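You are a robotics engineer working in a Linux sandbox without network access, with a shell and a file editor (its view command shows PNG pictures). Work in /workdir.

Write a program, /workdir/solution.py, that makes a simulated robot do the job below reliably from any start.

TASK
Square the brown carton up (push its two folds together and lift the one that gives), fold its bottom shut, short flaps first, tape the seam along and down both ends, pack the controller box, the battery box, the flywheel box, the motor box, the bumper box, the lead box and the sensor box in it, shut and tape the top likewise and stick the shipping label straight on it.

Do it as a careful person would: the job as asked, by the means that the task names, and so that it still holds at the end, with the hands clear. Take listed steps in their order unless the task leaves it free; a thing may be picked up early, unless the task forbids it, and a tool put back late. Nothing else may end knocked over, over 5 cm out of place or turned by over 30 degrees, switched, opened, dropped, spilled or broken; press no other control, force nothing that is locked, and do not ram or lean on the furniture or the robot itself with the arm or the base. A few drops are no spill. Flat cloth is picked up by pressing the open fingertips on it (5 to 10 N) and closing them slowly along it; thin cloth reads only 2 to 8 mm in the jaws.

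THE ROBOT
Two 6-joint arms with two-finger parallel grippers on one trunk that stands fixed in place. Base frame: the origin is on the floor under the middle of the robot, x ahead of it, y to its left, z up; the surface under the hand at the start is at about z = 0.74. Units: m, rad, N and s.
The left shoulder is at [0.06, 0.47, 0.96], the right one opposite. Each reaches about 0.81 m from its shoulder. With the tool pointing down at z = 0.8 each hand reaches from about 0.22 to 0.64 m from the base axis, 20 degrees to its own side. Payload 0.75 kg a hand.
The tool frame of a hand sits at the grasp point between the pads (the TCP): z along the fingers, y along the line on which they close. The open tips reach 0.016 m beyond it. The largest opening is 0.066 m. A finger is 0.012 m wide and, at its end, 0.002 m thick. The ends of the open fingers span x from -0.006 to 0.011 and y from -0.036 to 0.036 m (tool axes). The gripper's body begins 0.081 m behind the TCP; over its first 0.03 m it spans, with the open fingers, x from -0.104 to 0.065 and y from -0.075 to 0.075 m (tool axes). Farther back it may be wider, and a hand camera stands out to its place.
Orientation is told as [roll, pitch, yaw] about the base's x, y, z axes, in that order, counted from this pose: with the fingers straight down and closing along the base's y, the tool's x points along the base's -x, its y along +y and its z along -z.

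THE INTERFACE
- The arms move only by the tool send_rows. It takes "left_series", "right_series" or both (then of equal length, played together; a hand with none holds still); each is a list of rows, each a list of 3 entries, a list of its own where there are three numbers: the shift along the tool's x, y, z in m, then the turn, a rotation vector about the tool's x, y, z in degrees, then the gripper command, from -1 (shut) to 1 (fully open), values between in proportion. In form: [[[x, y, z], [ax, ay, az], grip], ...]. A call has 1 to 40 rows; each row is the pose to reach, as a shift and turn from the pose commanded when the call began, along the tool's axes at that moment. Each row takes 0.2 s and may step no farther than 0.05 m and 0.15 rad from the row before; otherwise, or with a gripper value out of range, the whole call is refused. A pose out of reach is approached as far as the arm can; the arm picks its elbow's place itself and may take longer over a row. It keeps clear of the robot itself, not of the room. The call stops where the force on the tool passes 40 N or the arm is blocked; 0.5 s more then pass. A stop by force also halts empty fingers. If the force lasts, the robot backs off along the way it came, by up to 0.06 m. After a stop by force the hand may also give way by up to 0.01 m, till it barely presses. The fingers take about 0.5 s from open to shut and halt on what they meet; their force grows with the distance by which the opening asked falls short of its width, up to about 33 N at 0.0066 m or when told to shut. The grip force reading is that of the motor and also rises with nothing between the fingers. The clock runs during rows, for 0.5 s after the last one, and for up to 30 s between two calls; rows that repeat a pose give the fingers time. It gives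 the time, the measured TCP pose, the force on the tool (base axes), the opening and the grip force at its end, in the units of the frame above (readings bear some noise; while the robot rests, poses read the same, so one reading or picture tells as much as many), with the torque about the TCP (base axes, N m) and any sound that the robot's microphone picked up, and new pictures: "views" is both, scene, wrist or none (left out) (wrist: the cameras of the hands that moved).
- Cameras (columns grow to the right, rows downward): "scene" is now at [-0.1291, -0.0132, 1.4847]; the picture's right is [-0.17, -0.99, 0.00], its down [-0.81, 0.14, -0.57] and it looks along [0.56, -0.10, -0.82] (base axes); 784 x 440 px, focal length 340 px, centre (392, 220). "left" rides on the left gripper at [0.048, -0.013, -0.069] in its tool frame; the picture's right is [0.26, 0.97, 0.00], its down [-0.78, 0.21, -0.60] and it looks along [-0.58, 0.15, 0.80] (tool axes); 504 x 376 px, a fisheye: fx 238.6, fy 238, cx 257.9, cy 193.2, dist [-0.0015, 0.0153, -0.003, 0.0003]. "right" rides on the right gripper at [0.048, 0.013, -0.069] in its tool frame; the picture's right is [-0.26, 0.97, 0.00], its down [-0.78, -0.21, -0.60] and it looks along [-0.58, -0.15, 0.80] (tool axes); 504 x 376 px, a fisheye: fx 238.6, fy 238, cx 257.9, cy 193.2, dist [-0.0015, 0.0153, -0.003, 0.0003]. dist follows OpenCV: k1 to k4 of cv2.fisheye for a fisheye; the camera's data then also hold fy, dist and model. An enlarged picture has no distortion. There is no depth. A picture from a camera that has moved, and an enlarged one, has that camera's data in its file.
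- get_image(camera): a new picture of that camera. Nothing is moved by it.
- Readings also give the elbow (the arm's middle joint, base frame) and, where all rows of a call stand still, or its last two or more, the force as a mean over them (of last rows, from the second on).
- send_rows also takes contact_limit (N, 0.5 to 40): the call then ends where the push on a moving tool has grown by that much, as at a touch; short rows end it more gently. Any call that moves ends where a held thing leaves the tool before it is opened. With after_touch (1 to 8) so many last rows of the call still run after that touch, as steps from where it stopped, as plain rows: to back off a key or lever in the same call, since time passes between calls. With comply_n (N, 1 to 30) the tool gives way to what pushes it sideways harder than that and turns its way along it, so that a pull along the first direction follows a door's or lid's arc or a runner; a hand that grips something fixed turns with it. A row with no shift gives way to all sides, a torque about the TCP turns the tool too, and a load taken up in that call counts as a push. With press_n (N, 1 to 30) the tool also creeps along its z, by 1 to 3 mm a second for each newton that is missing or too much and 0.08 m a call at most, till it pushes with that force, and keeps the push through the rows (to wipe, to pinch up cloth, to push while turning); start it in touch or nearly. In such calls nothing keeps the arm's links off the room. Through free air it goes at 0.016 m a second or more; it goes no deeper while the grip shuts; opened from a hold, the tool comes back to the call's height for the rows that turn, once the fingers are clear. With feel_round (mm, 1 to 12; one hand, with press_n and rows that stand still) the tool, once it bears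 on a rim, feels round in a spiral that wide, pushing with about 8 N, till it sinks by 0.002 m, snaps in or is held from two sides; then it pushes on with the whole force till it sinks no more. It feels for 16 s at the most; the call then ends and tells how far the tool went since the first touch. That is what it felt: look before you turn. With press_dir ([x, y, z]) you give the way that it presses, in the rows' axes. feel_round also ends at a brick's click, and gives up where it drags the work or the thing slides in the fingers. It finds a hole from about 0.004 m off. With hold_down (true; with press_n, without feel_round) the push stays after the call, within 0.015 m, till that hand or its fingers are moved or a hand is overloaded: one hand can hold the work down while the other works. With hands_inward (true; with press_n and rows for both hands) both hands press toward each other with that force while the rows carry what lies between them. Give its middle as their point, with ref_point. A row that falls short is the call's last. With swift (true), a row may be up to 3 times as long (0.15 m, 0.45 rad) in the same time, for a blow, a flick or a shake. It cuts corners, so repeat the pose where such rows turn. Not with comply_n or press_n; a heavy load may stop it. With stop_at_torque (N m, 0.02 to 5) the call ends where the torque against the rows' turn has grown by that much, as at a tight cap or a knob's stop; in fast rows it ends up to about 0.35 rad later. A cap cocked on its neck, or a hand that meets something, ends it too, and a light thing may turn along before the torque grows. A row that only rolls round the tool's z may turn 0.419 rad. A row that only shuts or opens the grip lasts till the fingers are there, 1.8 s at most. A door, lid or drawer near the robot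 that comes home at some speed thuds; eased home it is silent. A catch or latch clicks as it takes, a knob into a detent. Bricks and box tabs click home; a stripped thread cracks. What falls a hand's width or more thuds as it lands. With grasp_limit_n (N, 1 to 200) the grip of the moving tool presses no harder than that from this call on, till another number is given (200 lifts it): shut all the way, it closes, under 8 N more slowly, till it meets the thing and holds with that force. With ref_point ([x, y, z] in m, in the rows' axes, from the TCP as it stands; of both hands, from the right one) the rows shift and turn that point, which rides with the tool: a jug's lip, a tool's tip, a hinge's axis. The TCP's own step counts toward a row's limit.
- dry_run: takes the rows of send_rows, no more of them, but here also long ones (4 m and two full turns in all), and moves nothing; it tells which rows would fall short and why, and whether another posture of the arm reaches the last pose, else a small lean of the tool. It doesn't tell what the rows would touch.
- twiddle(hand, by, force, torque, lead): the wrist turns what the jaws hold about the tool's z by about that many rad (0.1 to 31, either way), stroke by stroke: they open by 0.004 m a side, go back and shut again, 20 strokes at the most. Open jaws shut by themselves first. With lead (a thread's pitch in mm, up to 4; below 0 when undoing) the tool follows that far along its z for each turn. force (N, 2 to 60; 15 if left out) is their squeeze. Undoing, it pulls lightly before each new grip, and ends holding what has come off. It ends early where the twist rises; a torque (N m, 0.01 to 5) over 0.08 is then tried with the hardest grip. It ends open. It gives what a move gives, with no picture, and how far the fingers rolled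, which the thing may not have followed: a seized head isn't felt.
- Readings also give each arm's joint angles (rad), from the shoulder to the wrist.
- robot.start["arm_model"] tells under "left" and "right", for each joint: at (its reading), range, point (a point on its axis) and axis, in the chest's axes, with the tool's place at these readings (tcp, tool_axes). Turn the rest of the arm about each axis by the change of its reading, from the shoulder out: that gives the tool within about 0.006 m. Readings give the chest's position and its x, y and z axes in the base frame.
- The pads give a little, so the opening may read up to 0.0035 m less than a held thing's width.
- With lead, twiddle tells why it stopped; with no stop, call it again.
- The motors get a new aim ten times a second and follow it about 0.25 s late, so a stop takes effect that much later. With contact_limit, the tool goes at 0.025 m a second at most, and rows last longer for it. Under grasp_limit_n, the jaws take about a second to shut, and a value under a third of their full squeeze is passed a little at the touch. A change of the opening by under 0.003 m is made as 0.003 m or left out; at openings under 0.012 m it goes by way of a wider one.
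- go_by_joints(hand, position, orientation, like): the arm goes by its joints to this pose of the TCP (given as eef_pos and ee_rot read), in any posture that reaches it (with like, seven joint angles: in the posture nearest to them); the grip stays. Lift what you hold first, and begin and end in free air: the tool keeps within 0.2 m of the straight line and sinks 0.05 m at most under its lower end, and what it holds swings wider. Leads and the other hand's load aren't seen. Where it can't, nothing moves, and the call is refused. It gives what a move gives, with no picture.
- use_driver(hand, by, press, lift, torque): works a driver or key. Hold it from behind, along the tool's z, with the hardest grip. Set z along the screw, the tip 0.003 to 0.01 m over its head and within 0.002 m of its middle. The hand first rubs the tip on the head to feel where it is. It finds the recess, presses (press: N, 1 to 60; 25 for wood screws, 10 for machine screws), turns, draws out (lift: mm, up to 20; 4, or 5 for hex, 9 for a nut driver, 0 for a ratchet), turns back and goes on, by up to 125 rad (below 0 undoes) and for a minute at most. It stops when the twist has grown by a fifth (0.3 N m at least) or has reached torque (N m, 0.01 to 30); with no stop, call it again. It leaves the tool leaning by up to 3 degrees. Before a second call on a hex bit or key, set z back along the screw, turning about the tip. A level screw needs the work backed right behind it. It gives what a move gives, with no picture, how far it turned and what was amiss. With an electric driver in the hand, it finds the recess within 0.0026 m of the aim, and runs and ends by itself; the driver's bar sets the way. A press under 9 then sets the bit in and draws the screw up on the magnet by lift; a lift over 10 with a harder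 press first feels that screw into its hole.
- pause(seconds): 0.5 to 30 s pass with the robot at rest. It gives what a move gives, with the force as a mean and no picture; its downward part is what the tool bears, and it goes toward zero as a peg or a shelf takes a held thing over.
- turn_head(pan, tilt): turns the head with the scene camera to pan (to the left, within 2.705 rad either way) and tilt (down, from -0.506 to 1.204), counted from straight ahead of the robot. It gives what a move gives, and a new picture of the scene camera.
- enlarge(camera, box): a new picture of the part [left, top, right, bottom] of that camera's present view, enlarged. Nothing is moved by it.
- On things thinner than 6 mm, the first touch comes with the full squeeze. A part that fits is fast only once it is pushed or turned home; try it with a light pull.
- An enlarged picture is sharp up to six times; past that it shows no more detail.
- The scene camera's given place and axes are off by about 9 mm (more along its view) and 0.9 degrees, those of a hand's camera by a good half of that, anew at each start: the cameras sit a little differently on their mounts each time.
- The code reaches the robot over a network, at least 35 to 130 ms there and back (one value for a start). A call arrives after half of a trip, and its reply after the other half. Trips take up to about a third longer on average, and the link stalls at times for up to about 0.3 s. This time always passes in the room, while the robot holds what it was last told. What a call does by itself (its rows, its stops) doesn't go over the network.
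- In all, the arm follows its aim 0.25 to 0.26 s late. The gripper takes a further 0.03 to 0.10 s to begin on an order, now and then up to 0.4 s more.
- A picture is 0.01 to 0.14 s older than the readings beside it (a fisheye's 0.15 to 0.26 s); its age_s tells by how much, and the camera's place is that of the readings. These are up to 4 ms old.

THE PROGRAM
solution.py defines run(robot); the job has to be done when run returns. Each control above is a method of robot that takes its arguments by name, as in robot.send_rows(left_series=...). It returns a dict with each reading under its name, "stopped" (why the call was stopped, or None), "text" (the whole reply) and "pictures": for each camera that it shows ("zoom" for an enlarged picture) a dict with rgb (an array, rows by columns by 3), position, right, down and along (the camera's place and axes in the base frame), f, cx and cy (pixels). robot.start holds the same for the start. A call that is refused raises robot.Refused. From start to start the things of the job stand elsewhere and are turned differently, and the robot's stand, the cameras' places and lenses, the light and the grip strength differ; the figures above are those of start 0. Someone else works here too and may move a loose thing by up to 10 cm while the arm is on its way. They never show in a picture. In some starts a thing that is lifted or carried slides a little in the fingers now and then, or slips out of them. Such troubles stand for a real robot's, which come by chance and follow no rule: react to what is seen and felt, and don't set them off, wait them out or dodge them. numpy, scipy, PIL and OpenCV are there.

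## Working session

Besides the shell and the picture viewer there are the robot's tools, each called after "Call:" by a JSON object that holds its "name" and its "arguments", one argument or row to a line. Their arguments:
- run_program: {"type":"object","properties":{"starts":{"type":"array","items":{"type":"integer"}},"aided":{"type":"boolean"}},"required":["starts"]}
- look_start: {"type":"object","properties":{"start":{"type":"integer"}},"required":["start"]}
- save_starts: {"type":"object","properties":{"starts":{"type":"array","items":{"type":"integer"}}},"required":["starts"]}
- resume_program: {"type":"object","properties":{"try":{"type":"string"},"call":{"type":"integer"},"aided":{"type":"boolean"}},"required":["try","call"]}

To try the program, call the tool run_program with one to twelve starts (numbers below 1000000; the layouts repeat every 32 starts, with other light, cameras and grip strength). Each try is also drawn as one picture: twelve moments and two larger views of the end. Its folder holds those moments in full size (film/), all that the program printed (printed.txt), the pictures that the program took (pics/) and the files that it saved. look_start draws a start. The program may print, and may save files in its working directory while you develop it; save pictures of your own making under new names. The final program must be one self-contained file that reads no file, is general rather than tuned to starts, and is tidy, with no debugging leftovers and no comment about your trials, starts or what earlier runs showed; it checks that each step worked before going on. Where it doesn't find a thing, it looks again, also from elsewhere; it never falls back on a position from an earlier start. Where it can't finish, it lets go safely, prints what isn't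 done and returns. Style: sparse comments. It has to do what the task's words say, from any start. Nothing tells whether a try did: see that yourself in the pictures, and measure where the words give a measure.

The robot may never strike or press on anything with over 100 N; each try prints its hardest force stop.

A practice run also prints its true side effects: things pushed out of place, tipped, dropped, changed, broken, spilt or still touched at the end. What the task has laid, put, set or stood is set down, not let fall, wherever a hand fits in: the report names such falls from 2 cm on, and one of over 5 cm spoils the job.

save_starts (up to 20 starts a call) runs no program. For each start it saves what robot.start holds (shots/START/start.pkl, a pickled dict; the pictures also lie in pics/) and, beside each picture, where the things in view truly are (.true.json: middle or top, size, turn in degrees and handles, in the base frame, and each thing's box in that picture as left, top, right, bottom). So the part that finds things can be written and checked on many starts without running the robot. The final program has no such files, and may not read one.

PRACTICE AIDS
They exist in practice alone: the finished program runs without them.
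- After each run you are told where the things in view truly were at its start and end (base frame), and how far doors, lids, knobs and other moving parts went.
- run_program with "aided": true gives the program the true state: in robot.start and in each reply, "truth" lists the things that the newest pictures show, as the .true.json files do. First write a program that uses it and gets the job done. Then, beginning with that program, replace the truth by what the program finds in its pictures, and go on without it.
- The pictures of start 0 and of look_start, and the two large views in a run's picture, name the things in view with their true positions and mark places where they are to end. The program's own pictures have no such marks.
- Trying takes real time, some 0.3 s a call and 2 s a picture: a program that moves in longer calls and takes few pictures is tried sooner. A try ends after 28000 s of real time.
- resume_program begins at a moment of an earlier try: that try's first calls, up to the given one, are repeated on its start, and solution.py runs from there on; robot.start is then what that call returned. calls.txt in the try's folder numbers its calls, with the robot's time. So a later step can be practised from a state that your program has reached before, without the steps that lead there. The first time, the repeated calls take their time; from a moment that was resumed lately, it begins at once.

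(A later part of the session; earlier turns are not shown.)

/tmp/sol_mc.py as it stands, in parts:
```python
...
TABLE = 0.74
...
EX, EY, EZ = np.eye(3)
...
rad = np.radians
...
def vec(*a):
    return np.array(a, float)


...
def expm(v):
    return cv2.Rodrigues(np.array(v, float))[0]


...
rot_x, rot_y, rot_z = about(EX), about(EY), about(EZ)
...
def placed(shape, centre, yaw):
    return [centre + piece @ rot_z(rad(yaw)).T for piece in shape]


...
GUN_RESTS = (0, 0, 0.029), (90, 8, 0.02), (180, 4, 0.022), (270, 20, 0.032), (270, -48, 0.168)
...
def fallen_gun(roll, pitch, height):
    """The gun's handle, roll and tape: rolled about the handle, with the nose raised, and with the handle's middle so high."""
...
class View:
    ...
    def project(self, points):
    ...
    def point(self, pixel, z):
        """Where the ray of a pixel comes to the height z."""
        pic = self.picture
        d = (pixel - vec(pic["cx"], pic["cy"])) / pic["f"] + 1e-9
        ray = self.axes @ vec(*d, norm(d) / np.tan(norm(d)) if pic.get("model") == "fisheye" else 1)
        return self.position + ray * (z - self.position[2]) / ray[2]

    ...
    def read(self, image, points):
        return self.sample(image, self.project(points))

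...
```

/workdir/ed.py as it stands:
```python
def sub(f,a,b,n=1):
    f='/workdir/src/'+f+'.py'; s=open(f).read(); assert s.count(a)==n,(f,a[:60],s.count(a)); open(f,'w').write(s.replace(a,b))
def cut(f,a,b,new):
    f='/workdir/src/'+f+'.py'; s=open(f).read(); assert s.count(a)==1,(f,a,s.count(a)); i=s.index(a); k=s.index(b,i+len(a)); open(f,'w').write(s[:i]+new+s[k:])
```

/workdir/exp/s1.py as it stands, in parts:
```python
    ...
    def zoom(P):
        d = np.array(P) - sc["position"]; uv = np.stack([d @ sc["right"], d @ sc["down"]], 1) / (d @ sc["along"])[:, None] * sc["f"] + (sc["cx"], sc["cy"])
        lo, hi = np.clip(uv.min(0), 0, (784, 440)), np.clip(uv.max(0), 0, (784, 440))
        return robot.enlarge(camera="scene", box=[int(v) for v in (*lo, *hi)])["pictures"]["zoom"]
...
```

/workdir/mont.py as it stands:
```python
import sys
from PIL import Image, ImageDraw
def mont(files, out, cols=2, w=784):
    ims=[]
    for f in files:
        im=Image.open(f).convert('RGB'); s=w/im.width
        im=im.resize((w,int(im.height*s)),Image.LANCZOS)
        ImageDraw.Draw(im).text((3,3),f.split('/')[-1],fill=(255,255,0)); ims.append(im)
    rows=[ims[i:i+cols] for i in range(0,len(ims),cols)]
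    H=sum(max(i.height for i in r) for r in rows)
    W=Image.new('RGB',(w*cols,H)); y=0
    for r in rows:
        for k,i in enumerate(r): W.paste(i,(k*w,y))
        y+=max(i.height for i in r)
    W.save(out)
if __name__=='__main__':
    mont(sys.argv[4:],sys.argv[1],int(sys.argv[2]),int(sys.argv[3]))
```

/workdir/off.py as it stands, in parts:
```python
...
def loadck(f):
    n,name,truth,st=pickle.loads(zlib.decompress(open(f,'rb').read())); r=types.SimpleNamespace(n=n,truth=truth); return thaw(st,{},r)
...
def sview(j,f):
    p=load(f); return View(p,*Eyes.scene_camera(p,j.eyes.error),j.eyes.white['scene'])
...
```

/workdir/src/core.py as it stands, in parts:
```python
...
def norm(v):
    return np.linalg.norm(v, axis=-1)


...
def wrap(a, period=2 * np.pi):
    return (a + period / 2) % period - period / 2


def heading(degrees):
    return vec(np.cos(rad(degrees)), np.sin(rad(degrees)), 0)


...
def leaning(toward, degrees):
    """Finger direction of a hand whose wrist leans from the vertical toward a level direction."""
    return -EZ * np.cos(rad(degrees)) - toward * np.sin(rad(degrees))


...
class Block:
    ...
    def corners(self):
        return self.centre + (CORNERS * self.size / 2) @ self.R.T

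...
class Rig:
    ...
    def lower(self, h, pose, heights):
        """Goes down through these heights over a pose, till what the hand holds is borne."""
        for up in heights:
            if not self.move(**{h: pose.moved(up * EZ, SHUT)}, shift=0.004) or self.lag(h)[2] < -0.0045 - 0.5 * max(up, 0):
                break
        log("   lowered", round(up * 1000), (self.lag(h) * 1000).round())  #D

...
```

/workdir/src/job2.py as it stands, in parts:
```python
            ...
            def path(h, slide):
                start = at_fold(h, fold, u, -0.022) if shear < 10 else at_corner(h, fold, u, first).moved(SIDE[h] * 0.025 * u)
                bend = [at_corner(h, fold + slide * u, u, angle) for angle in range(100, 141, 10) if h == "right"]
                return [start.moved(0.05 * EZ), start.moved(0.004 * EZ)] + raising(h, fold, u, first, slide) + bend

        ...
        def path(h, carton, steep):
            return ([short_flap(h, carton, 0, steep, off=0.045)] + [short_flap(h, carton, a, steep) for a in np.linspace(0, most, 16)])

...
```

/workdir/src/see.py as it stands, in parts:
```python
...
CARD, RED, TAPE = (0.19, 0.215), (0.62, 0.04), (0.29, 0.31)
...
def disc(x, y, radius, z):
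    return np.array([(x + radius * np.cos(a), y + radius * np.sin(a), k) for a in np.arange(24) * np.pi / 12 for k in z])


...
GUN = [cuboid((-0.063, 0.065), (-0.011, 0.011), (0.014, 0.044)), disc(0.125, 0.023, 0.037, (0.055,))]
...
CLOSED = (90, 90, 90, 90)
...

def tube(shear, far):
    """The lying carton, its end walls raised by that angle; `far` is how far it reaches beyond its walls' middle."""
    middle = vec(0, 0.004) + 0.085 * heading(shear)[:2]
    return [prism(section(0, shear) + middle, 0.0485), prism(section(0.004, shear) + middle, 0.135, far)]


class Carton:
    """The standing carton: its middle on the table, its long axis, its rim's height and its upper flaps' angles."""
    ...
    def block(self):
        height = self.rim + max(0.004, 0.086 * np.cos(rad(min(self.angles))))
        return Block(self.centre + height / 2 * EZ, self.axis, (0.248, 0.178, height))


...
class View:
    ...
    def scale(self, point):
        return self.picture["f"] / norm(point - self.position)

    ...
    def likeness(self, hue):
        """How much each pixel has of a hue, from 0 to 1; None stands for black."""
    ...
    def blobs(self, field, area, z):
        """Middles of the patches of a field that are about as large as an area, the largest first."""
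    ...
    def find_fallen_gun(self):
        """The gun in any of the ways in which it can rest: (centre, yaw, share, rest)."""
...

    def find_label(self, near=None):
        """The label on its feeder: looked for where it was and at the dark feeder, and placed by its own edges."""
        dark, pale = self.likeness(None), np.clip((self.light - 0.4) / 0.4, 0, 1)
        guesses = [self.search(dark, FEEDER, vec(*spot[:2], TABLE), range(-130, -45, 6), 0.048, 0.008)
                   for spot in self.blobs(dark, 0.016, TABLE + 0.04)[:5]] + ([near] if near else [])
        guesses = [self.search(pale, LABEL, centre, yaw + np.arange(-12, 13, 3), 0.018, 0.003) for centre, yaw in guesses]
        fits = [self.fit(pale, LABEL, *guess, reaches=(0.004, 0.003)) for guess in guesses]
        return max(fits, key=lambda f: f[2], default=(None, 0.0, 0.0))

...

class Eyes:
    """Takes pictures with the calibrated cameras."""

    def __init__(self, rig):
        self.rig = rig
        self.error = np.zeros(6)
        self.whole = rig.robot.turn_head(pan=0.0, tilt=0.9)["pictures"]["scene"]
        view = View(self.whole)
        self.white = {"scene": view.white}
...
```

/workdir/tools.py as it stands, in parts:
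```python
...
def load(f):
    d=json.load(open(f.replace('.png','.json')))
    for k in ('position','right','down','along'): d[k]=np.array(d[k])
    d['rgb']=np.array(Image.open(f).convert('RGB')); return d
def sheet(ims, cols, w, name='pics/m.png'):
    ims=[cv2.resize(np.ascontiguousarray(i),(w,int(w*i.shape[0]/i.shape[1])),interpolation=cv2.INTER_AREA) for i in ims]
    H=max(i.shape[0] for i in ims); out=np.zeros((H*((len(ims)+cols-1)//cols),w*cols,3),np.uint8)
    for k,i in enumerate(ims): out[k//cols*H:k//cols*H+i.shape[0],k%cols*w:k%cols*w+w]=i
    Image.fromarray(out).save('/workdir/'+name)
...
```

View /workdir/runs/149_start128/film.png

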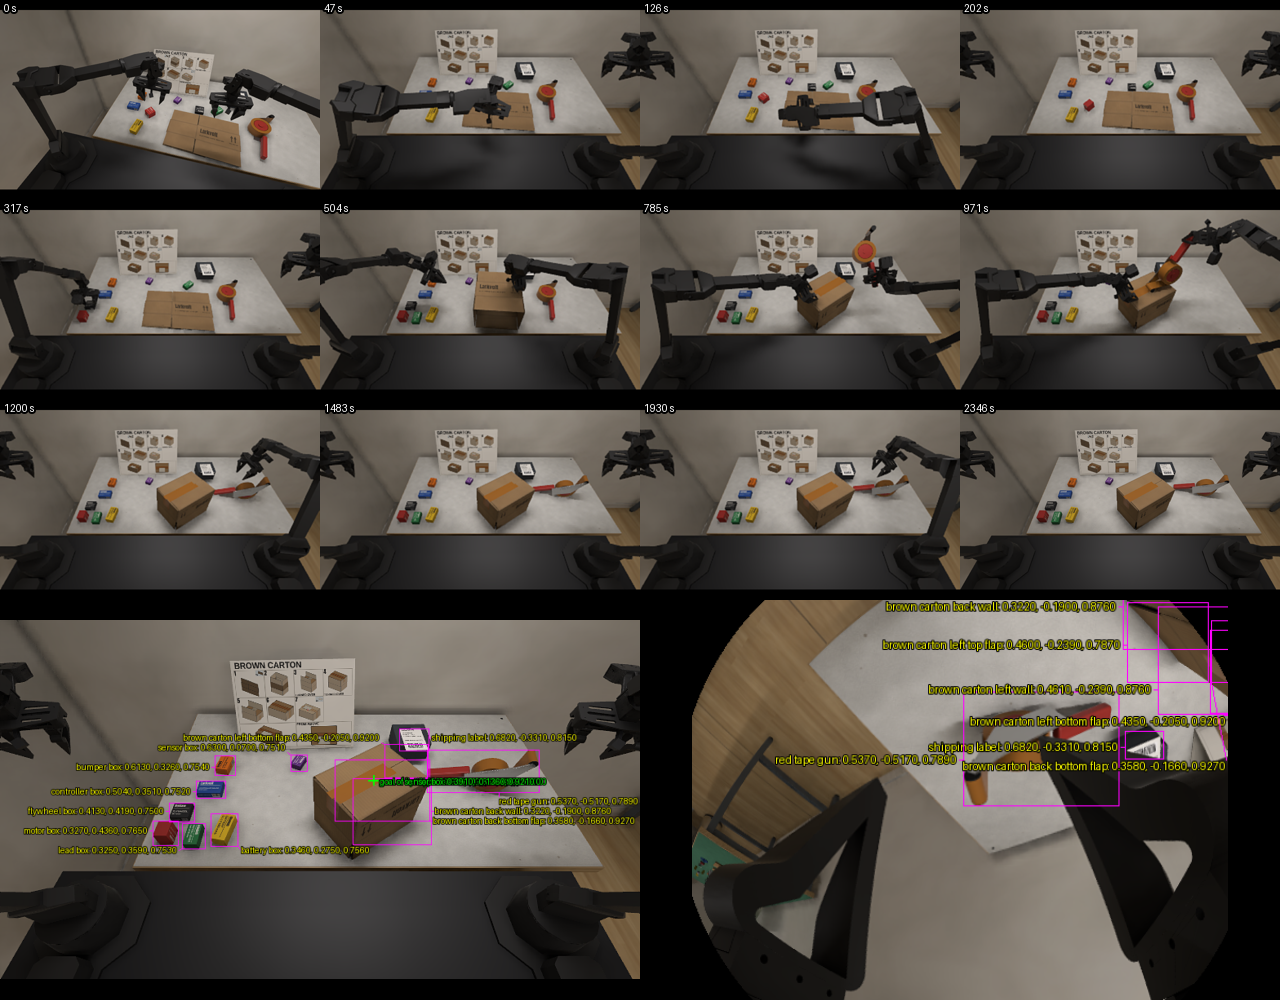

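```bash
cd /workdir && ls runs/149_start128/pics | grep png | awk -F_ '$1>=430 && $1<=530' | tr '\n' ' '; sed -n 155,172p runs/149_start128/log.txt | cut -c1-150; grep -n "def dangling" -A42 src/paths.py
```

```text
431_right.png 433_zoom.png 434_zoom.png 439_zoom.png 449_zoom.png 454_zoom.png 464_zoom.png 465_zoom.png 466_zoom.png 469_zoom.png 471_zoom.png 476_zoom.png 523_zoom.png 528_zoom.png 529_zoom.png   #453 f0 tw-3 read[-128    6   26] true[-135   23   20] psi149 yw3 F[-2 -0 -6] w21.8
  #454 f0 tw-1 read[-121    7   23] true[-127   22   20] psi125 yw3 F[-2 -2 -6] w21.8
  #455 f0 tw-1 read[-99   4  34] true[-14  28  17] psi123 yw3 F[-0 -0  0] w27.3 snap rip
  #458 f0 tw0 read[-103   -5   22] true[-3 21 17] psi127 yw2 F[-1  0 14] w29.6
  #459 f0 tw0 read[-43  -3  15] true[57 27 17] psi130 yw3 F[-3 -3 11] w29.9 rip rip
  #460 f0 tw0 read[20 -9 24] true[100  18  17] psi131 yw1 F[-8 -1 18] w26.0 rip
  #461 f0 tw15 read[-9 -2 26] true[68 16 16] psi130 yw0 F[2 2 3] w26.0
  #462 f0 tw-15 read[ -2   3 177] true[ 32   5 129] psi122 yw-2 F[ 1  3 -6] w21.6 snap
   #463 send_rows STOP stopped in row 23 (right hand): the held thing left the tool; the commanded pose is now the measured one
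   fallen [(0.19, (90, 8)), (0.23, (180, 4)), (0.26, (270, 20))]
   fallen [(0.14, (180, 4)), (0.15, (180, 4)), (0.16, (180, 4))]
   fallen [(0.33, (180, 4)), (0.35, (180, 4)), (0.36, (180, 4))]
fallen gun [ 0.528 -0.434] -113 (180, 4, 0.022) [([0.428, -0.215, 1.148], 116.0, 91)]
right_gun (10, 180, 0, (0.24, 0.1)) ((32, 4), 360, 0)
tail #486 t=1046 r tip[ 0.542 -0.403  0.749] e[ 0. -0. -1.] r[-0.  0.  0.] F[-2. -0.  5.] w24.2
   #494 send_rows STOP stopped in row 39 (right hand): the held thing left the tool; the commanded pose is now the measured one
   fallen [(0.25, (90, 8)), (0.26, (0, 0)), (0.28, (270, 20))]
fallen gun [ 0.511 -0.42 ] 118 (270, 20, 0.032) [([0.497, -0.505, 0.789], -93.0, 90)]
119:def dangling(centre, yaw, rest, lean, twist, aside, *lift):
120-    """Down to the gun's tail, and up, toward its nose and toward the robot, till the gun hangs from it."""
121-    tail = centre + rest[2] * EZ + 0.036 * leaning(heading(yaw), 90 - rest[1])
122-    grasp = by_the_tail(tail, yaw, lean, twist, aside)
123-    path = [grasp.moved(0.06 * EZ - 0.07 * grasp.R[:, 2]), grasp.moved(0.02 * EZ - 0.025 * grasp.R[:, 2]), grasp]
124-    return path + [grasp.moved((TABLE + 0.4 - tail[2]) * EZ + ahead * heading(yaw) - back * EX) for ahead, back in lift]
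125-
126-
127-def laying_gun(centre, yaw, roll, leans, twist, turn):
128-    """The hanging gun's nose goes down first; if it then stands on edge, it is tipped toward its proper side."""
129-    yaw, side = yaw + turn, {90: 1, 270: -1}.get(roll, 0)
130-    nose, height = centre + 0.245 * heading(yaw), 0.022 if side else 0.029
131-    path = [by_the_tail(nose + np.cos(angle) * (height * EZ - 0.28 * heading(yaw)) + 0.28 * np.sin(angle) * EZ, yaw, lean, twist)
132-            for lean, angle in np.linspace((leans[0], np.pi / 2), (leans[1], 0), 10)]
133-    tipped = Pose(path[-1].p + 0.033 * side * heading(yaw + 90) + 0.02 * abs(side) * EZ, expm(-rad(50) * side * heading(yaw)) @ path[-1].R, OPEN)
134-    return [path[0].moved(0.09 * EZ), *path, tipped, tipped.moved(0.04 * EZ - 0.07 * tipped.R[:, 2])]
135-
136-
137-def rolling(carton, along, up, tilt, inward=0.0, down=0.0, twist=0.0):
138-    """The gun over the seam: its roller's place, its handle's angle from the axis, its push, and its twist in the jaws."""
139-    t, w = carton.out(LEFT), carton.out(NEAR)
140-    axes = frame(w, x=-t * np.cos(rad(tilt)) - EZ * np.sin(rad(tilt)))
141-    push = -np.sign(along) * inward * t - down * EZ
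142-    return Pose(carton.at(along, 0, up) + 0.0014 * push + axes @ rot_z(-rad(twist)) @ (GUN_GRIP - ROLLER), axes @ GUN_TOOL, SHUT, push)
143-
144-
145-def tape_stroke(carton, slant):
146-    """To the right wall, up it, over its edge, and along the seam past its middle. The gun pushes as nearly lengthwise as it can."""
147-    wall = [(-0.138, up, min(180 - slant, 123 + 480 * (carton.rim + up))) for up in (-0.045, -0.033, -0.021, -0.01, -0.001, 0.006)]
148-    return ([(-0.17, 0.0, 140), (-0.162, *wall[0][1:])], wall, [(-0.134, 0.02, 150), (-0.124, 0.028, 125), (-0.114, 0.028, 102)],
149-            [(-0.114, 0.016, 102), (-0.04, 0.016, 109), (0.035, 0.016, 116)], [(0.03, 0.05, 116), (-0.03, 0.16, 124)])
150-
151-
152-def cornering(h, carton, centre, axis, corner, lean, flip):
153-    """Open fingers to either side of an upright edge, which they take along; the other hand has the opposite edge."""
154-    z = leaning(unit((shoulder(h) - carton.centre) * (1, 1, 0)), lean)
155-
156-    def pose(share, off=0.0, up=0.0):
157-        there = carton.toward(centre, axis, share)
158-        out = -SIDE[h] * there.out(corner)
159-        edge = there.at(0.124 * np.sign(out @ there.out(LEFT)), 0.089 * np.sign(out @ there.out(NEAR)), up - 0.016)
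160-        return Pose(edge + (off - 0.024) * out, frame(z, y=flip * np.cross(EZ, out)), OPEN)
161-
```

```bash
cd /workdir && ls runs/149_start128/pics | grep png | awk -F_ '$1>=476 && $1<=700' | tr '\n' ' '; d=runs/149_start128/pics; f=$(ls $d | grep zoom.png | awk -F_ '$1>=476 && $1<=620' | head -9 | sed "s#^#$d/#"); python3 mont.py /tmp/m.png 3 440 $f
```

```text
476_zoom.png 523_zoom.png 528_zoom.png 529_zoom.png 540_zoom.png 544_zoom.png 547_zoom.png 552_zoom.png 562_zoom.png 573_zoom.png 586_zoom.png 601_zoom.png 613_zoom.png 626_zoom.png 638_zoom.png 650_zoom.png 666_zoom.png 678_zoom.png 690_zoom.png 
```

View /tmp/m.png

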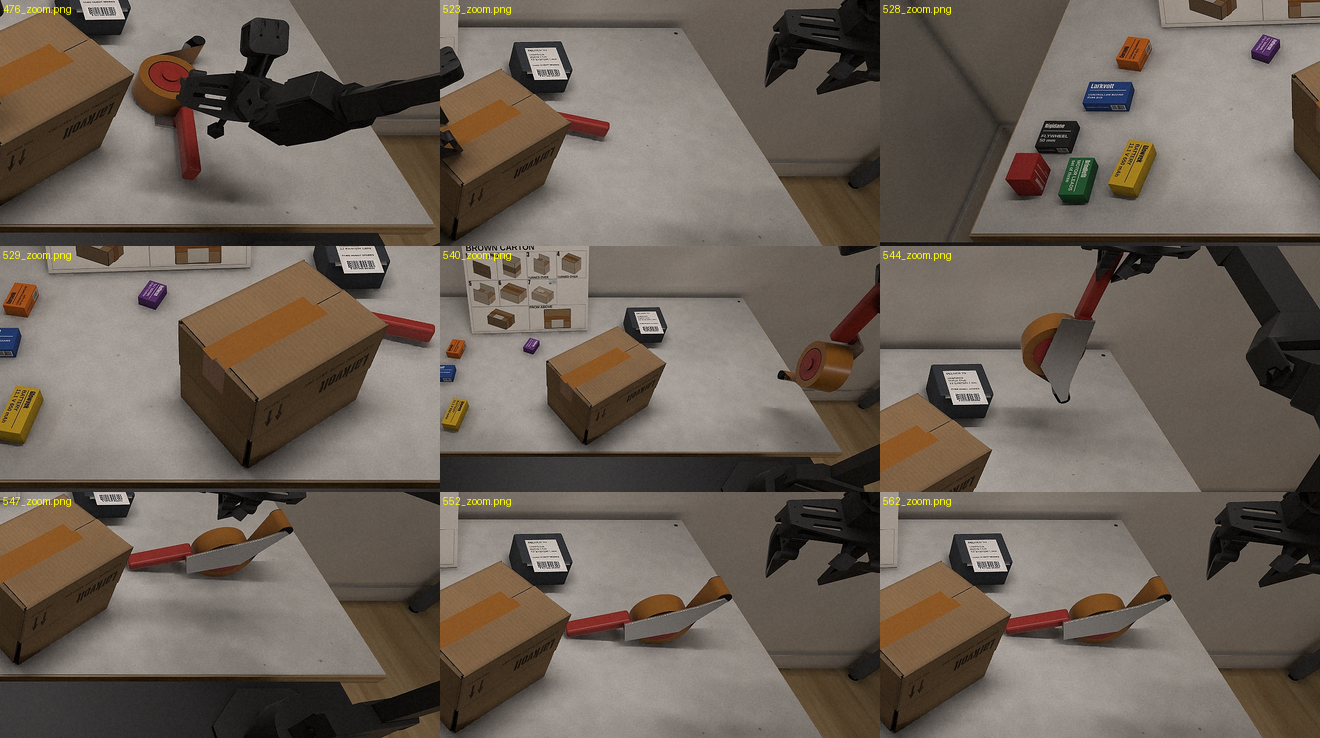

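```bash
cd /workdir && for f in $(grep -l "fallen gun" runs/*/log.txt); do echo "$(dirname $f | cut -c6-) n=$(grep -c 'fallen gun' $f) ck=$(ls $(dirname $f) | grep -c ck) $(grep 'fallen gun' $f | head -2 | cut -c12-105 | tr '\n' '|' | tr -s ' ')"; done | cut -c1-200 | tail -45; ls *.py | tr '\n' ' '
```

```text
110_start10 n=6 ck=4 [ 0.378 -0.453] 4 0 [([0.465, -0.431, 0.769], 3.0, 0)]|[ 0.533 -0.657] 72 0 [([0.546, -0.566, 0.769], 70.0, 0)]|
112_start10 n=19 ck=2 [ 0.579 -0.418] 127 (270, -48, 0.168) [([0.556, -0.382, 0.827], 126.0, 90)]|[ 0.384 -0.559] -6 (0, 0, 0.029) [([0.475, -0.554, 0.769], -7.0, 0)]|
113_start10 n=10 ck=4 [ 0.328 -0.642] -6 (0, 0, 0.029) [([0.419, -0.637, 0.769], -6.0, 0)]|[ 0.545 -0.411] 124 (270, -48, 0.168) [([0.525, -0.372, 0.827], 123.0, 90)]|
114_start7 n=2 ck=16 [ 0.389 -0.409] 31 (0, 0, 0.029) [([0.477, -0.353, 0.903], 7.0, 19)]|[ 0.397 -0.369] 2 (0, 0, 0.029) [([0.479, -0.351, 0.769], 2.0, 0)]|
114_start9 n=1 ck=11 [ 0.372 -0.312] -13 (0, 0, 0.029) [([0.459, -0.323, 0.769], -15.0, 0)]|
115_start14 n=1 ck=11 [ 0.457 -0.61 ] 43 (0, 0, 0.029) [([0.502, -0.525, 0.769], 30.0, 0)]|
119_start36 n=1 ck=16 [ 0.399 -0.528] 18 (0, 0, 0.029) [([0.475, -0.488, 0.769], 17.0, 0)]|
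136_start127 n=1 ck=17 [ 0.346 -0.363] 9 (0, 0, 0.029) [([0.432, -0.339, 0.769], 8.0, 0)]|
136_start55 n=1 ck=17 [ 0.418 -0.617] 42 (0, 0, 0.029) [([0.431, -0.496, 0.899], 7.0, 15)]|
148_start110 n=1 ck=17 [ 0.402 -0.533] 16 (0, 0, 0.029) [([0.437, -0.502, 0.886], 26.0, 3)]|
148_start119 n=1 ck=17 [ 0.438 -0.52 ] 6 (0, 0, 0.029) [([0.516, -0.499, 0.769], 5.0, 0)]|
149_start124 n=2 ck=17 [ 0.344 -0.492] 23 (0, 0, 0.029) [([0.425, -0.444, 0.769], 23.0, 0)]|[ 0.335 -0.516] 24 (0, 0, 0.029) [([0.415, -0.467, 0.769], 23.0, 0)]|
149_start126 n=1 ck=17 [ 0.323 -0.408] 14 (0, 0, 0.029) [([0.403, -0.378, 0.769], 13.0, 0)]|
149_start128 n=60 ck=7 [ 0.528 -0.434] -113 (180, 4, 0.022) [([0.428, -0.215, 1.148], 116.0, 91)]|[ 0.511 -0.42 ] 118 (270, 20, 0.032) [([0.497, -0.505, 0.789], -93.0, 90)]|
149_start134 n=1 ck=17 [ 0.402 -0.419] 4 (0, 0, 0.029) [([0.485, -0.394, 0.769], 4.0, 0)]|
a1.py a10.py a11.py a12.py a2.py a3.py a4.py a5.py a6.py a7.py a8.py a9.py chk.py ed.py ends.py ends2.py fake.py gt.py lay.py lay2.py mc.py mo.py mont.py off.py plan1.py rl.py solution.py st.py t1.py t2.py t3.py tools.py x1.py x2.py x_drop.py x_sq.py 
```

```bash
cd /workdir && ls runs/112_start10/pics | wc -l; ls runs/112_start10/pics | tail -5; cat x_drop.py; grep -h "fallen gun" runs/11[0-3]_start10/log.txt | cut -c12-110 | tr -s ' '; grep -n "def load" -A8 tools.py; sed -n 419,431p src/see.py; grep -n "def peer" -A16 src/see.py
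```

```text
120
978_zoom.png
988_zoom.json
988_zoom.png
993_zoom.json
993_zoom.png
def gun_truth(j):
    t = j.rig.robot.truth.get("red tape gun"); return t and (t["centre"], t["handles"][0], t["yaw"], t.get("tilt"))
def drop(j):
    rig = j.rig; j.ndrop = getattr(j, "ndrop", 0) + 1; k = (j.ndrop + DROP0) % 6
    rig.rest(*HANDS); j.see_carton(); j.take_gun()
    score, q, slant = max([(*j.rate_stroke(j.carton, slant), slant) for slant in (16, 22, 28, 36, 44)], key=lambda r: r[0] - 0.008 * r[2])
    a = rig.aim("right"); rig.travel("right", q, pace=0.7); b = rig.aim("right")
    f = (1.0, 0.7, 0.45, 0.9, 0.8, 0.55)[k]
    if f < 1: rig.move(right=Pose(a.p + f * (b.p - a.p) + 0.08 * EZ * np.sin(np.pi * f), expm(f * logm(b.R @ a.R.T)) @ a.R, SHUT), shift=0.015)
    rig.grip(8, right=OPEN); rig.pause(1)
    snap(j, (0.5, -0.4, 0.8), 0.3, None); log("DROPPED", f, gun_truth(j))
    j.put_gun(); snap(j, (0.5, -0.4, 0.8), 0.3, None); log("BACK", gun_truth(j), "t", rig.last["t"])
DROP0 = -1
[ 0.378 -0.453] 4 0 [([0.465, -0.431, 0.769], 3.0, 0)]
[ 0.533 -0.657] 72 0 [([0.546, -0.566, 0.769], 70.0, 0)]
[ 0.413 -0.523] 2 0 [([0.5, -0.503, 0.769], 1.0, 0)]
[ 0.624 -0.493] 130 270 [([0.57, -0.424, 0.789], 130.0, 90)]
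[ 0.624 -0.493] 130 270 [([0.57, -0.424, 0.789], 130.0, 90)]
[ 0.624 -0.493] 130 270 [([0.57, -0.424, 0.789], 130.0, 90)]
[ 0.579 -0.418] 127 (270, -48, 0.168) [([0.556, -0.382, 0.827], 126.0, 90)]
[ 0.384 -0.559] -6 (0, 0, 0.029) [([0.475, -0.554, 0.769], -7.0, 0)]
[ 0.515 -0.421] 100 (270, -48, 0.168) [([0.512, -0.375, 0.827], 98.0, 90)]
[ 0.377 -0.557] -11 (0, 0, 0.029) [([0.468, -0.56, 0.769], -13.0, 0)]
[ 0.294 -0.522] -15 (270, 20, 0.032) [([0.378, -0.543, 0.789], -15.0, 90)]
[ 0.29 -0.521] -14 (270, 20, 0.032) [([0.378, -0.543, 0.789], -14.0, 90)]
[ 0.29 -0.521] -14 (270, 20, 0.032) [([0.378, -0.543, 0.789], -14.0, 90)]
[ 0.29 -0.522] -14 (270, 20, 0.032) [([0.378, -0.543, 0.789], -14.0, 90)]
[ 0.29 -0.522] -14 (270, 20, 0.032) [([0.378, -0.543, 0.789], -14.0, 90)]
[ 0.29 -0.523] -13 (270, 20, 0.032) [([0.378, -0.543, 0.789], -13.0, 90)]
[ 0.289 -0.524] -13 (270, 20, 0.032) [([0.379, -0.544, 0.789], -13.0, 90)]
[ 0.29 -0.524] -13 (270, 20, 0.032) [([0.379, -0.544, 0.789], -13.0, 90)]
[ 0.29 -0.525] -12 (270, 20, 0.032) [([0.379, -0.544, 0.789], -13.0, 90)]
[ 0.289 -0.525] -12 (270, 20, 0.032) [([0.379, -0.544, 0.789], -12.0, 90)]
[ 0.29 -0.524] -12 (270, 20, 0.032) [([0.379, -0.544, 0.789], -13.0, 90)]
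[ 0.29 -0.525] -12 (270, 20, 0.032) [([0.379, -0.544, 0.789], -12.0, 90)]
[ 0.291 -0.524] -13 (270, 20, 0.032) [([0.379, -0.543, 0.789], -13.0, 90)]
[ 0.29 -0.524] -12 (270, 20, 0.032) [([0.379, -0.543, 0.789], -13.0, 90)]
[ 0.29 -0.525] -12 (270, 20, 0.032) [([0.379, -0.543, 0.789], -12.0, 90)]
[ 0.328 -0.642] -6 (0, 0, 0.029) [([0.419, -0.637, 0.769], -6.0, 0)]
[ 0.545 -0.411] 124 (270, -48, 0.168) [([0.525, -0.372, 0.827], 123.0, 90)]
[ 0.381 -0.56 ] -8 (0, 0, 0.029) [([0.471, -0.558, 0.769], -9.0, 0)]
[ 0.526 -0.412] 116 (270, -48, 0.168) [([0.511, -0.37, 0.827], 115.0, 90)]
[ 0.378 -0.557] -10 (0, 0, 0.029) [([0.469, -0.557, 0.769], -10.0, 0)]
[ 0.354 -0.711] 165 (0, 0, 0.029) [([0.426, -0.7, 0.789], 3.0, 90)]
[ 0.357 -0.711] 165 (180, 0, 0.031) [([0.429, -0.701, 0.789], 3.0, 90)]
[ 0.357 -0.712] 165 (180, 0, 0.031) [([0.431, -0.702, 0.789], 3.0, 90)]
[ 0.345 -0.707] 3 (270, 20, 0.032) [([0.434, -0.703, 0.789], 3.0, 90)]
[ 0.37 -0.56] -21 (0, 0, 0.029) [([0.459, -0.578, 0.769], -22.0, 0)]
6:def load(f):
7-    d=json.load(open(f.replace('.png','.json')))
8-    for k in ('position','right','down','along'): d[k]=np.array(d[k])
9-    d['rgb']=np.array(Image.open(f).convert('RGB')); return d
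10-def sheet(ims, cols, w, name='pics/m.png'):
11-    ims=[cv2.resize(np.ascontiguousarray(i),(w,int(w*i.shape[0]/i.shape[1])),interpolation=cv2.INTER_AREA) for i in ims]
12-    H=max(i.shape[0] for i in ims); out=np.zeros((H*((len(ims)+cols-1)//cols),w*cols,3),np.uint8)
13-    for k,i in enumerate(ims): out[k//cols*H:k//cols*H+i.shape[0],k%cols*w:k%cols*w+w]=i
14-    Image.fromarray(out).save('/workdir/'+name)
    def scene(self, points=None):
        """A new picture of the scene camera, enlarged on these points."""
        if points is None:
            picture = self.rig.robot.get_image(camera="scene")["pictures"]["scene"]
        else:
            pixels = View(self.whole, *self.scene_camera(self.whole, self.error), self.white["scene"]).project(points)
            size = vec(*self.whole["rgb"].shape[1::-1])
            half = size * np.clip((np.ptp(pixels, axis=0) / size).max(), 1 / 5, 1) / 2
            middle = np.clip((pixels.min(0) + pixels.max(0)) / 2, half, size - half)
            box = [int(k) for k in (*(middle - half), *(middle + half))]
            picture = self.rig.robot.enlarge(camera="scene", box=box)["pictures"]["zoom"]
        return View(picture, *self.scene_camera(picture, self.error), self.white["scene"], self.brink)

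452:    def peer(self, h, target, direction, spread=0.3, distances=(0.16, 0.3)):
453-        Q = self.postures(h, target, direction, spread, distances)
454-        self.rig.travel(h, Q[np.argmin(norm(Q - REST))])
455-        return self.hand(h)
456-
457-    def viewpoints(self, h, target, count):
458-        """Postures that show the target and tell the most about the arm's errors."""
459-        Q = self.postures(h, target, vec(0.3, 0.45 * SIDE[h], -1), (0.6, 0.65, 0), (0.27, 0.38))
460-        errors = np.array([np.hstack([jacobian(h, q), np.eye(6)[:, :3], np.kron(np.eye(2), fk(h, q)[1])]) for q in Q])
461-        gains = errors.swapaxes(1, 2) @ (errors / np.repeat((0.002, 0.005), 3)[:, None] ** 2)
462-        known, chosen = np.diag(ARM_ERRORS ** -2), []
463-        for _ in range(count):
464-            i = np.argmax(np.linalg.slogdet(known + gains)[1])
465-            known, gains[i] = known + gains[i], 0
466-            chosen.append(Q[i])
467-        return sorted(chosen, key=lambda q: (q[4] < 0, q[5]))
468-
```

```bash
cd /workdir && cat > /tmp/t.py <<'E'
exec(open('off.py').read())
j=loadck('runs/149_start128/turn_round1.ck')
v=sview(j,'runs/149_start128/pics/552_zoom.png')
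rest=GUN_RESTS[3]; c=vec(.502,-.414,TABLE); yaw=-93
im=v.picture['rgb'].copy(); S=3
big=cv2.resize(im,None,fx=S,fy=S,interpolation=cv2.INTER_CUBIC)
for p in placed(fallen_gun(*rest),c,yaw):
    cv2.polylines(big,[cv2.convexHull(np.int32(v.project(p)*S))],True,(0,255,0),1)
px=v.project(np.vstack(placed(fallen_gun(*rest),c,yaw)))*S
a=(px.min(0)-60).astype(int); b=(px.max(0)+60).astype(int); print(a,im.shape)
Image.fromarray(big[a[1]:b[1],a[0]:b[0]]).save('/tmp/m.png')
E
python3 /tmp/t.py
```

```text
[604 402] (440, 784, 3)
```

View /tmp/m.png

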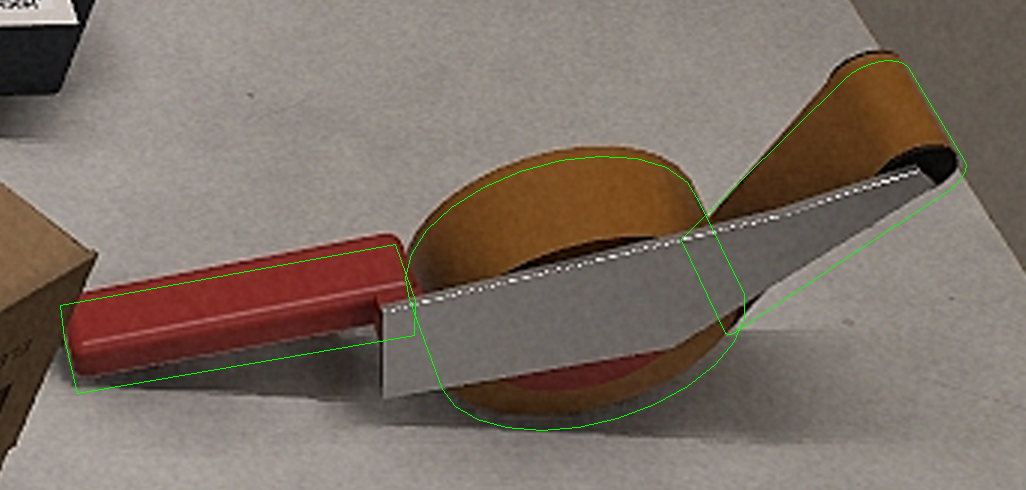

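```bash
cd /workdir && cat > /tmp/t.py <<'E'
exec(open('off.py').read())
j=loadck('runs/149_start128/turn_round1.ck')
v=sview(j,'runs/149_start128/pics/552_zoom.png')
roll,pitch,h=GUN_RESTS[3]; c=vec(.505,-.414,TABLE); yaw=-93
R=rot_z(rad(yaw))@rot_y(-rad(pitch))@expm(rad(roll)*EX); o=c+h*EZ-R@(0.029*EZ)
for px in ((383,310),(383,398),(675,348),(937,183),(920,168)):
    p=(np.array(px)+(604,402))/3; P=v.point(p,TABLE); a=R.T@(v.position-o); b=R.T@(P-o); print((a+(b-a)*(0-a[2])/(b[2]-a[2])).round(3))
import glob
f0=json.load(open('runs/149_start128/pics/552_zoom.json'))
out=[]
for r in ('110_start10','112_start10','113_start10','149_start128','114_start7','115_start14','136_start55','149_start124'):
    fs=[]
    for f in sorted(glob.glob(f'runs/{r}/pics/*zoom.json'),key=lambda f:int(f.split('/')[-1].split('_')[0])):
        d=json.load(open(f))
        if abs(d['f']/f0['f']-1)<0.06 and abs(d['cx']-f0['cx'])<70 and abs(d['cy']-f0['cy'])<70: fs.append(f.split('/')[-1].split('_')[0])
    print(r,fs[:30],glob.glob(f'runs/{r}/*.ck')[:1])
E
python3 /tmp/t.py
```

```text
[ 0.051 -0.022  0.   ]
[0.051 0.034 0.   ]
[0.156 0.032 0.   ]
[ 0.234 -0.039  0.   ]
[ 0.227 -0.049  0.   ]
110_start10 [] ['runs/110_start10/drop2.ck']
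112_start10 ['930', '951', '993', '1013', '1055', '1066', '1076', '1088', '1101', '1115', '1129', '1140', '1150', '1160', '1208', '1218', '1229', '1239', '1249'] ['runs/112_start10/drop2.ck']
113_start10 ['1057', '1101', '1123', '1165', '1188', '1230', '1242', '1254', '1266', '1286'] ['runs/113_start10/drop5.ck']
149_start128 ['523', '552', '562', '573', '586', '601', '613', '626', '638', '650', '666', '678', '690', '701', '714', '731', '744', '756', '768', '777', '787', '796', '805', '815', '824', '836', '845', '855', '864', '873'] ['runs/149_start128/clear.ck']
114_start7 ['957', '997'] ['runs/114_start7/tape_top2.ck']
115_start14 ['367'] ['runs/115_start14/tape_top2.ck']
136_start55 ['899'] ['runs/136_start55/tape_top2.ck']
149_start124 ['393', '409'] ['runs/149_start124/tape_top2.ck']
```

```bash
cd /workdir && grep -n "fallen_gun\|GUN_RESTS\|^from\|^import" src/*.py mc.py fake.py | cut -c1-150; grep -n "class Block" -A28 src/core.py | grep "def " ; sed -n 440,451p src/see.py
```

```text
src/base0.py:1:import json
src/base0.py:2:import numpy as np
src/base0.py:3:import cv2
src/base0.py:4:from scipy.spatial.transform import Rotation as Rot
src/core.py:2:import contextlib
src/core.py:3:import functools
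src/core.py:4:import itertools
src/core.py:5:import re
src/core.py:7:import cv2
src/core.py:8:import numpy as np
src/core.py:9:from scipy.ndimage import map_coordinates
src/core.py:10:from scipy.optimize import least_squares
src/core.py:11:from scipy.spatial.transform import Rotation
src/dev.py:3:import json, pickle, traceback, re
src/job.py:159:    def note_fallen_gun(self, view):
src/job.py:160:        centre, yaw, share, rest = view.find_fallen_gun()
src/job.py:163:            handle, *others = fallen_gun(*rest)
src/job2.py:463:            if not self.note_fallen_gun(self.eyes.scene(cuboid((0.25, 0.72), (-0.7, -0.1), (TABLE, TABLE + 0.22)))):
src/job2.py:464:                self.search_table(self.note_fallen_gun, "tape gun")
src/job2.py:466:            if self.gun_rest == GUN_RESTS[0] and abs(self.gun[1]) < 50 and self.gun_ways(*self.gun):
src/see.py:41:GUN_RESTS = (0, 0, 0.029), (90, 8, 0.02), (180, 4, 0.022), (270, 20, 0.032), (270, -48, 0.168)
src/see.py:56:def fallen_gun(roll, pitch, height):
src/see.py:328:    def find_fallen_gun(self):
src/see.py:332:        for rest in GUN_RESTS:
src/see.py:333:            shape = fallen_gun(*rest)
mc.py:2:import os; os.environ['OMP_NUM_THREADS']=os.environ['OPENBLAS_NUM_THREADS']='1'
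mc.py:3:import io,sys,pickle,types,time,traceback
fake.py:2:import pickle, sys, copy, os, traceback, json, glob, time
fake.py:3:import numpy as np
fake.py:4:from scipy.spatial.transform import Rotation
118-    def __init__(self, centre, yaw, size):
123-    def top(self):
126-    def corners(self):
129-    def gap(self, other):
135-    def distance(self, points):
142-def shoulder(h):
        rig, (place, axes), poses = self.rig, self.rig.arm[h].eye, []
        for *off, roll, far in rig.random.uniform((-1, -1, -1, 0, distances[0]), (1, 1, 1, 2 * np.pi, distances[1]), (1500, 5)):
            look = unit(direction + np.multiply(off, spread))
            R = frame(look, x=EX + 0.01 * EZ) @ rot_z(roll) @ rot_x(-0.25) @ axes.T
            poses.append(Pose(target - far * look - R @ place, R))
        Q = rig.arm[h].postures(poses).reshape(-1, 6)
        Q = Q[(margin(Q) > 0.2) & (np.abs(Q[:, 4]) > 0.3) & (Q[:, 2] > 0.7) & (np.abs(Q[:, 3]) < 2.3)]
        Q = Q[rig.clearance(h, Q) > 0.04] if len(Q) else Q
        if not len(Q):
            raise Failed(f"the {h} hand finds no place to look from")
        return Q
```

```bash
cd /workdir && python3 - <<'E'
from ed import *
sub('core','from scipy.optimize import least_squares','from scipy.optimize import least_squares, minimize')
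cut('see','def fallen_gun(','def tube(','''def fallen_gun(roll, pitch, height):
    """The gun's handle, roll, tape, the two faces of its core and its side plate; rolled about the handle, its nose raised."""
    R, z = rot_y(-rad(pitch)) @ expm(rad(roll) * EX), (0.005, 0.054)
    tape = np.vstack([disc(0.176, 0.03, 0.002, z), disc(0.231, -0.04, 0.012, z)])
    plate = np.array([(0.051, -0.022, 0), (0.051, 0.034, 0), (0.156, 0.032, 0), (0.234, -0.039, 0), (0.227, -0.049, 0)])
    pieces = GUN[0], disc(0.126, 0.023, 0.054, z), tape, GUN[1], GUN[1] - 0.051 * EZ, plate
    return [(piece - 0.029 * EZ) @ R.T + height * EZ for piece in pieces]


''')
cut('see','    def find_fallen_gun(self):','    def find_label(self','''    def gun_matcher(self, carton):
        """A function of the gun's pieces: the area that shows their colours less the area that shows others."""
        def hull(points):
            return cv2.convexHull(np.int32(np.clip(8 * self.project(points), -1e5, 1e5)))

        red, tape = (2 * np.clip(1.25 * self.likeness(hue), 0, 1)[::2, ::2] - 1 for hue in (RED, TAPE))
        hidden = np.uint8((self.light < 0.3) & (norm(self.hue) < 0.15))[::2, ::2].copy()
        hidden = cv2.fillConvexPoly(hidden, hull(carton.corners()), 1, shift=4) > 0
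        votes = np.where(hidden, np.maximum(red, 0), red), np.where(hidden, 0, tape)

        def match(pieces):
            *bodies, upper, lower, plate = [(norm(p.mean(0) - self.position), colour, p) for p, colour in zip(pieces, (1, 2, 2, 1, 1, 0))]
            canvas = np.zeros(red.shape, np.uint8)
            for _, colour, piece in sorted(bodies, key=lambda b: -b[0]) + ([upper] if upper[0] < lower[0] else [lower, plate]):
                cv2.fillConvexPoly(canvas, hull(piece), colour, shift=4)
            return 4 * sum(vote[canvas == k].sum() for k, vote in enumerate(votes, 1)) / self.scale(pieces[0].mean(0)) ** 2

        return match

''')
sub('see','''class Eyes''','''def find_fallen_gun(views, carton):
    """The gun in any of the ways in which it can rest: its centre, yaw and rest, and the area per view that bears them out."""
    view, matchers, fits = views[-1], [view.gun_matcher(carton) for view in views], [(0.0, None, 0.0, None)]
    spots = view.blobs(np.clip(1.25 * view.likeness(RED), 0, 1), 0.005, TABLE + 0.03)[:3]
    for rest, spot in itertools.product(GUN_RESTS, spots):
        shape = fallen_gun(*rest)

        def misfit(x):
            return -np.mean([match(placed(shape, vec(x[0], x[1], TABLE), x[2])) for match in matchers])

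        def anchored(yaw, along):
            offset = along * leaning(heading(yaw), 90 + rest[1])
            return np.r_[(view.point(view.project(spot), TABLE + rest[2] + offset[2]) - offset)[:2], yaw]

        for yaws in np.arange(0, 360, 12).reshape(3, 10):
            guess = min((anchored(yaw, along) for yaw in yaws for along in (-0.04, -0.02, 0, 0.03)), key=misfit)
            simplex = guess + np.vstack([np.zeros(3), np.diag((0.008, 0.008, 6))])
            result = minimize(misfit, guess, method="Nelder-Mead", options={"initial_simplex": simplex, "maxfev": 60})
            fits.append((-result.fun, vec(*result.x[:2], TABLE), wrap(result.x[2], 360), rest))
    log("   fallen", [(round(1e4 * f[0]), round(f[2]), f[3] and f[3][:2]) for f in sorted(fits, key=lambda f: -f[0])[:3]])  #D
    return max(fits, key=lambda f: f[0])


class Eyes''')
E
grep -n "^def leaning" -A4 src/core.py; grep -n "class Eyes" -B4 src/see.py | head -8
cat > /tmp/t.py <<'E'
exec(open('off.py').read())
log=print
S={'112_start10':['930','951','993','1013','1055'],'113_start10':['1057','1101','1188','1230','1266'],'149_start128':['523','552','873'],'114_start7':['957'],'115_start14':['367'],'136_start55':['899']}
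import glob
ims=[]
for r,ns in S.items():
    j=loadck(sorted(glob.glob(f'runs/{r}/*.ck'),key=os.path.getmtime)[-1] if '149' in r or '_start10' in r else f'runs/{r}/tape_top1.ck')
    for n in ns:
        v=sview(j,f'runs/{r}/pics/{n}_zoom.png'); t=time.time()
        c=j.carton; 
        if r=='149_start128': c=Carton((0.39,-0.135),124,c.rim,CLOSED)
        blk=Carton(c.centre,c.axis,c.rim,CLOSED).block()
        s,c,y,rest=find_fallen_gun([v],blk); print(r,n,c[:2].round(3),round(y),rest,round(time.time()-t,1))
        im=v.picture['rgb'].copy()
        for p in placed(fallen_gun(*rest),c,y): cv2.polylines(im,[cv2.convexHull(np.int32(v.project(p)))],True,(0,255,0),1)
        cv2.polylines(im,[cv2.convexHull(np.int32(v.project(blk.corners())))],True,(0,0,255),1)
        ims.append(im[40:440,60:700])
sheet(ims,4,340,'../tmp/m.png')
E
sed -i '1a import os' /tmp/t.py; python3 /tmp/t.py
```

```text
92:def leaning(toward, degrees):
93-    """Finger direction of a hand whose wrist leans from the vertical toward a level direction."""
94-    return -EZ * np.cos(rad(degrees)) - toward * np.sin(rad(degrees))
95-
96-
422-    log("   fallen", [(round(1e4 * f[0]), round(f[2]), f[3] and f[3][:2]) for f in sorted(fits, key=lambda f: -f[0])[:3]])  #D
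423-    return max(fits, key=lambda f: f[0])
424-
425-
426:class Eyes:
   fallen [(142, 127, (270, -48)), (142, 127, (270, -48)), (86, 144, (270, 20))]
112_start10 930 [ 0.581 -0.418] 127 (270, -48, 0.168) 0.9
   fallen [(179, -5, (0, 0)), (178, -6, (0, 0)), (59, 17, (180, 4))]
112_start10 951 [ 0.384 -0.559] -5 (0, 0, 0.029) 0.9
   fallen [(154, 99, (270, -48)), (154, 100, (270, -48)), (69, 128, (90, 8))]
112_start10 993 [ 0.515 -0.42 ] 99 (270, -48, 0.168) 0.9
   fallen [(176, -11, (0, 0)), (176, -11, (0, 0)), (53, 10, (180, 4))]
112_start10 1013 [ 0.377 -0.557] -11 (0, 0, 0.029) 0.9
   fallen [(205, -15, (270, 20)), (204, -15, (270, 20)), (202, -14, (270, 20))]
112_start10 1055 [ 0.294 -0.521] -15 (270, 20, 0.032) 0.9
   fallen [(214, -5, (0, 0)), (213, -5, (0, 0)), (79, 18, (180, 4))]
113_start10 1057 [ 0.328 -0.642] -5 (0, 0, 0.029) 0.9
   fallen [(143, 123, (270, -48)), (142, 123, (270, -48)), (87, 142, (270, 20))]
113_start10 1101 [ 0.546 -0.41 ] 123 (270, -48, 0.168) 0.9
   fallen [(178, -9, (0, 0)), (178, -9, (0, 0)), (56, 13, (180, 4))]
113_start10 1188 [ 0.378 -0.557] -9 (0, 0, 0.029) 1.0
   fallen [(289, 2, (270, 20)), (289, 2, (270, 20)), (146, 9, (90, 8))]
113_start10 1230 [ 0.338 -0.704] 2 (270, 20, 0.032) 0.9
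   fallen [(287, 3, (270, 20)), (287, 2, (270, 20)), (144, 10, (90, 8))]
113_start10 1266 [ 0.348 -0.709] 3 (270, 20, 0.032) 1.0
   fallen [(34, 78, (180, 4)), (34, 78, (180, 4)), (34, 76, (0, 0))]
149_start128 523 [ 0.544 -0.386] 78 (180, 4, 0.022) 0.5
   fallen [(138, -93, (270, 20)), (43, 101, (180, 4)), (43, 101, (180, 4))]
149_start128 552 [ 0.509 -0.415] -93 (270, 20, 0.032) 0.5
   fallen [(123, -103, (270, 20)), (45, 99, (0, 0)), (45, 99, (0, 0))]
149_start128 873 [ 0.554 -0.423] -103 (270, 20, 0.032) 0.9
   fallen [(130, 30, (0, 0)), (129, 31, (0, 0)), (67, 54, (180, 4))]
114_start7 957 [ 0.389 -0.406] 30 (0, 0, 0.029) 1.0
   fallen [(206, 44, (0, 0)), (84, 65, (180, 4)), (80, 61, (0, 0))]
115_start14 367 [ 0.458 -0.608] 44 (0, 0, 0.029) 1.0
   fallen [(217, 42, (0, 0)), (88, 64, (180, 4)), (53, 62, (270, 20))]
136_start55 899 [ 0.419 -0.616] 42 (0, 0, 0.029) 1.0
```

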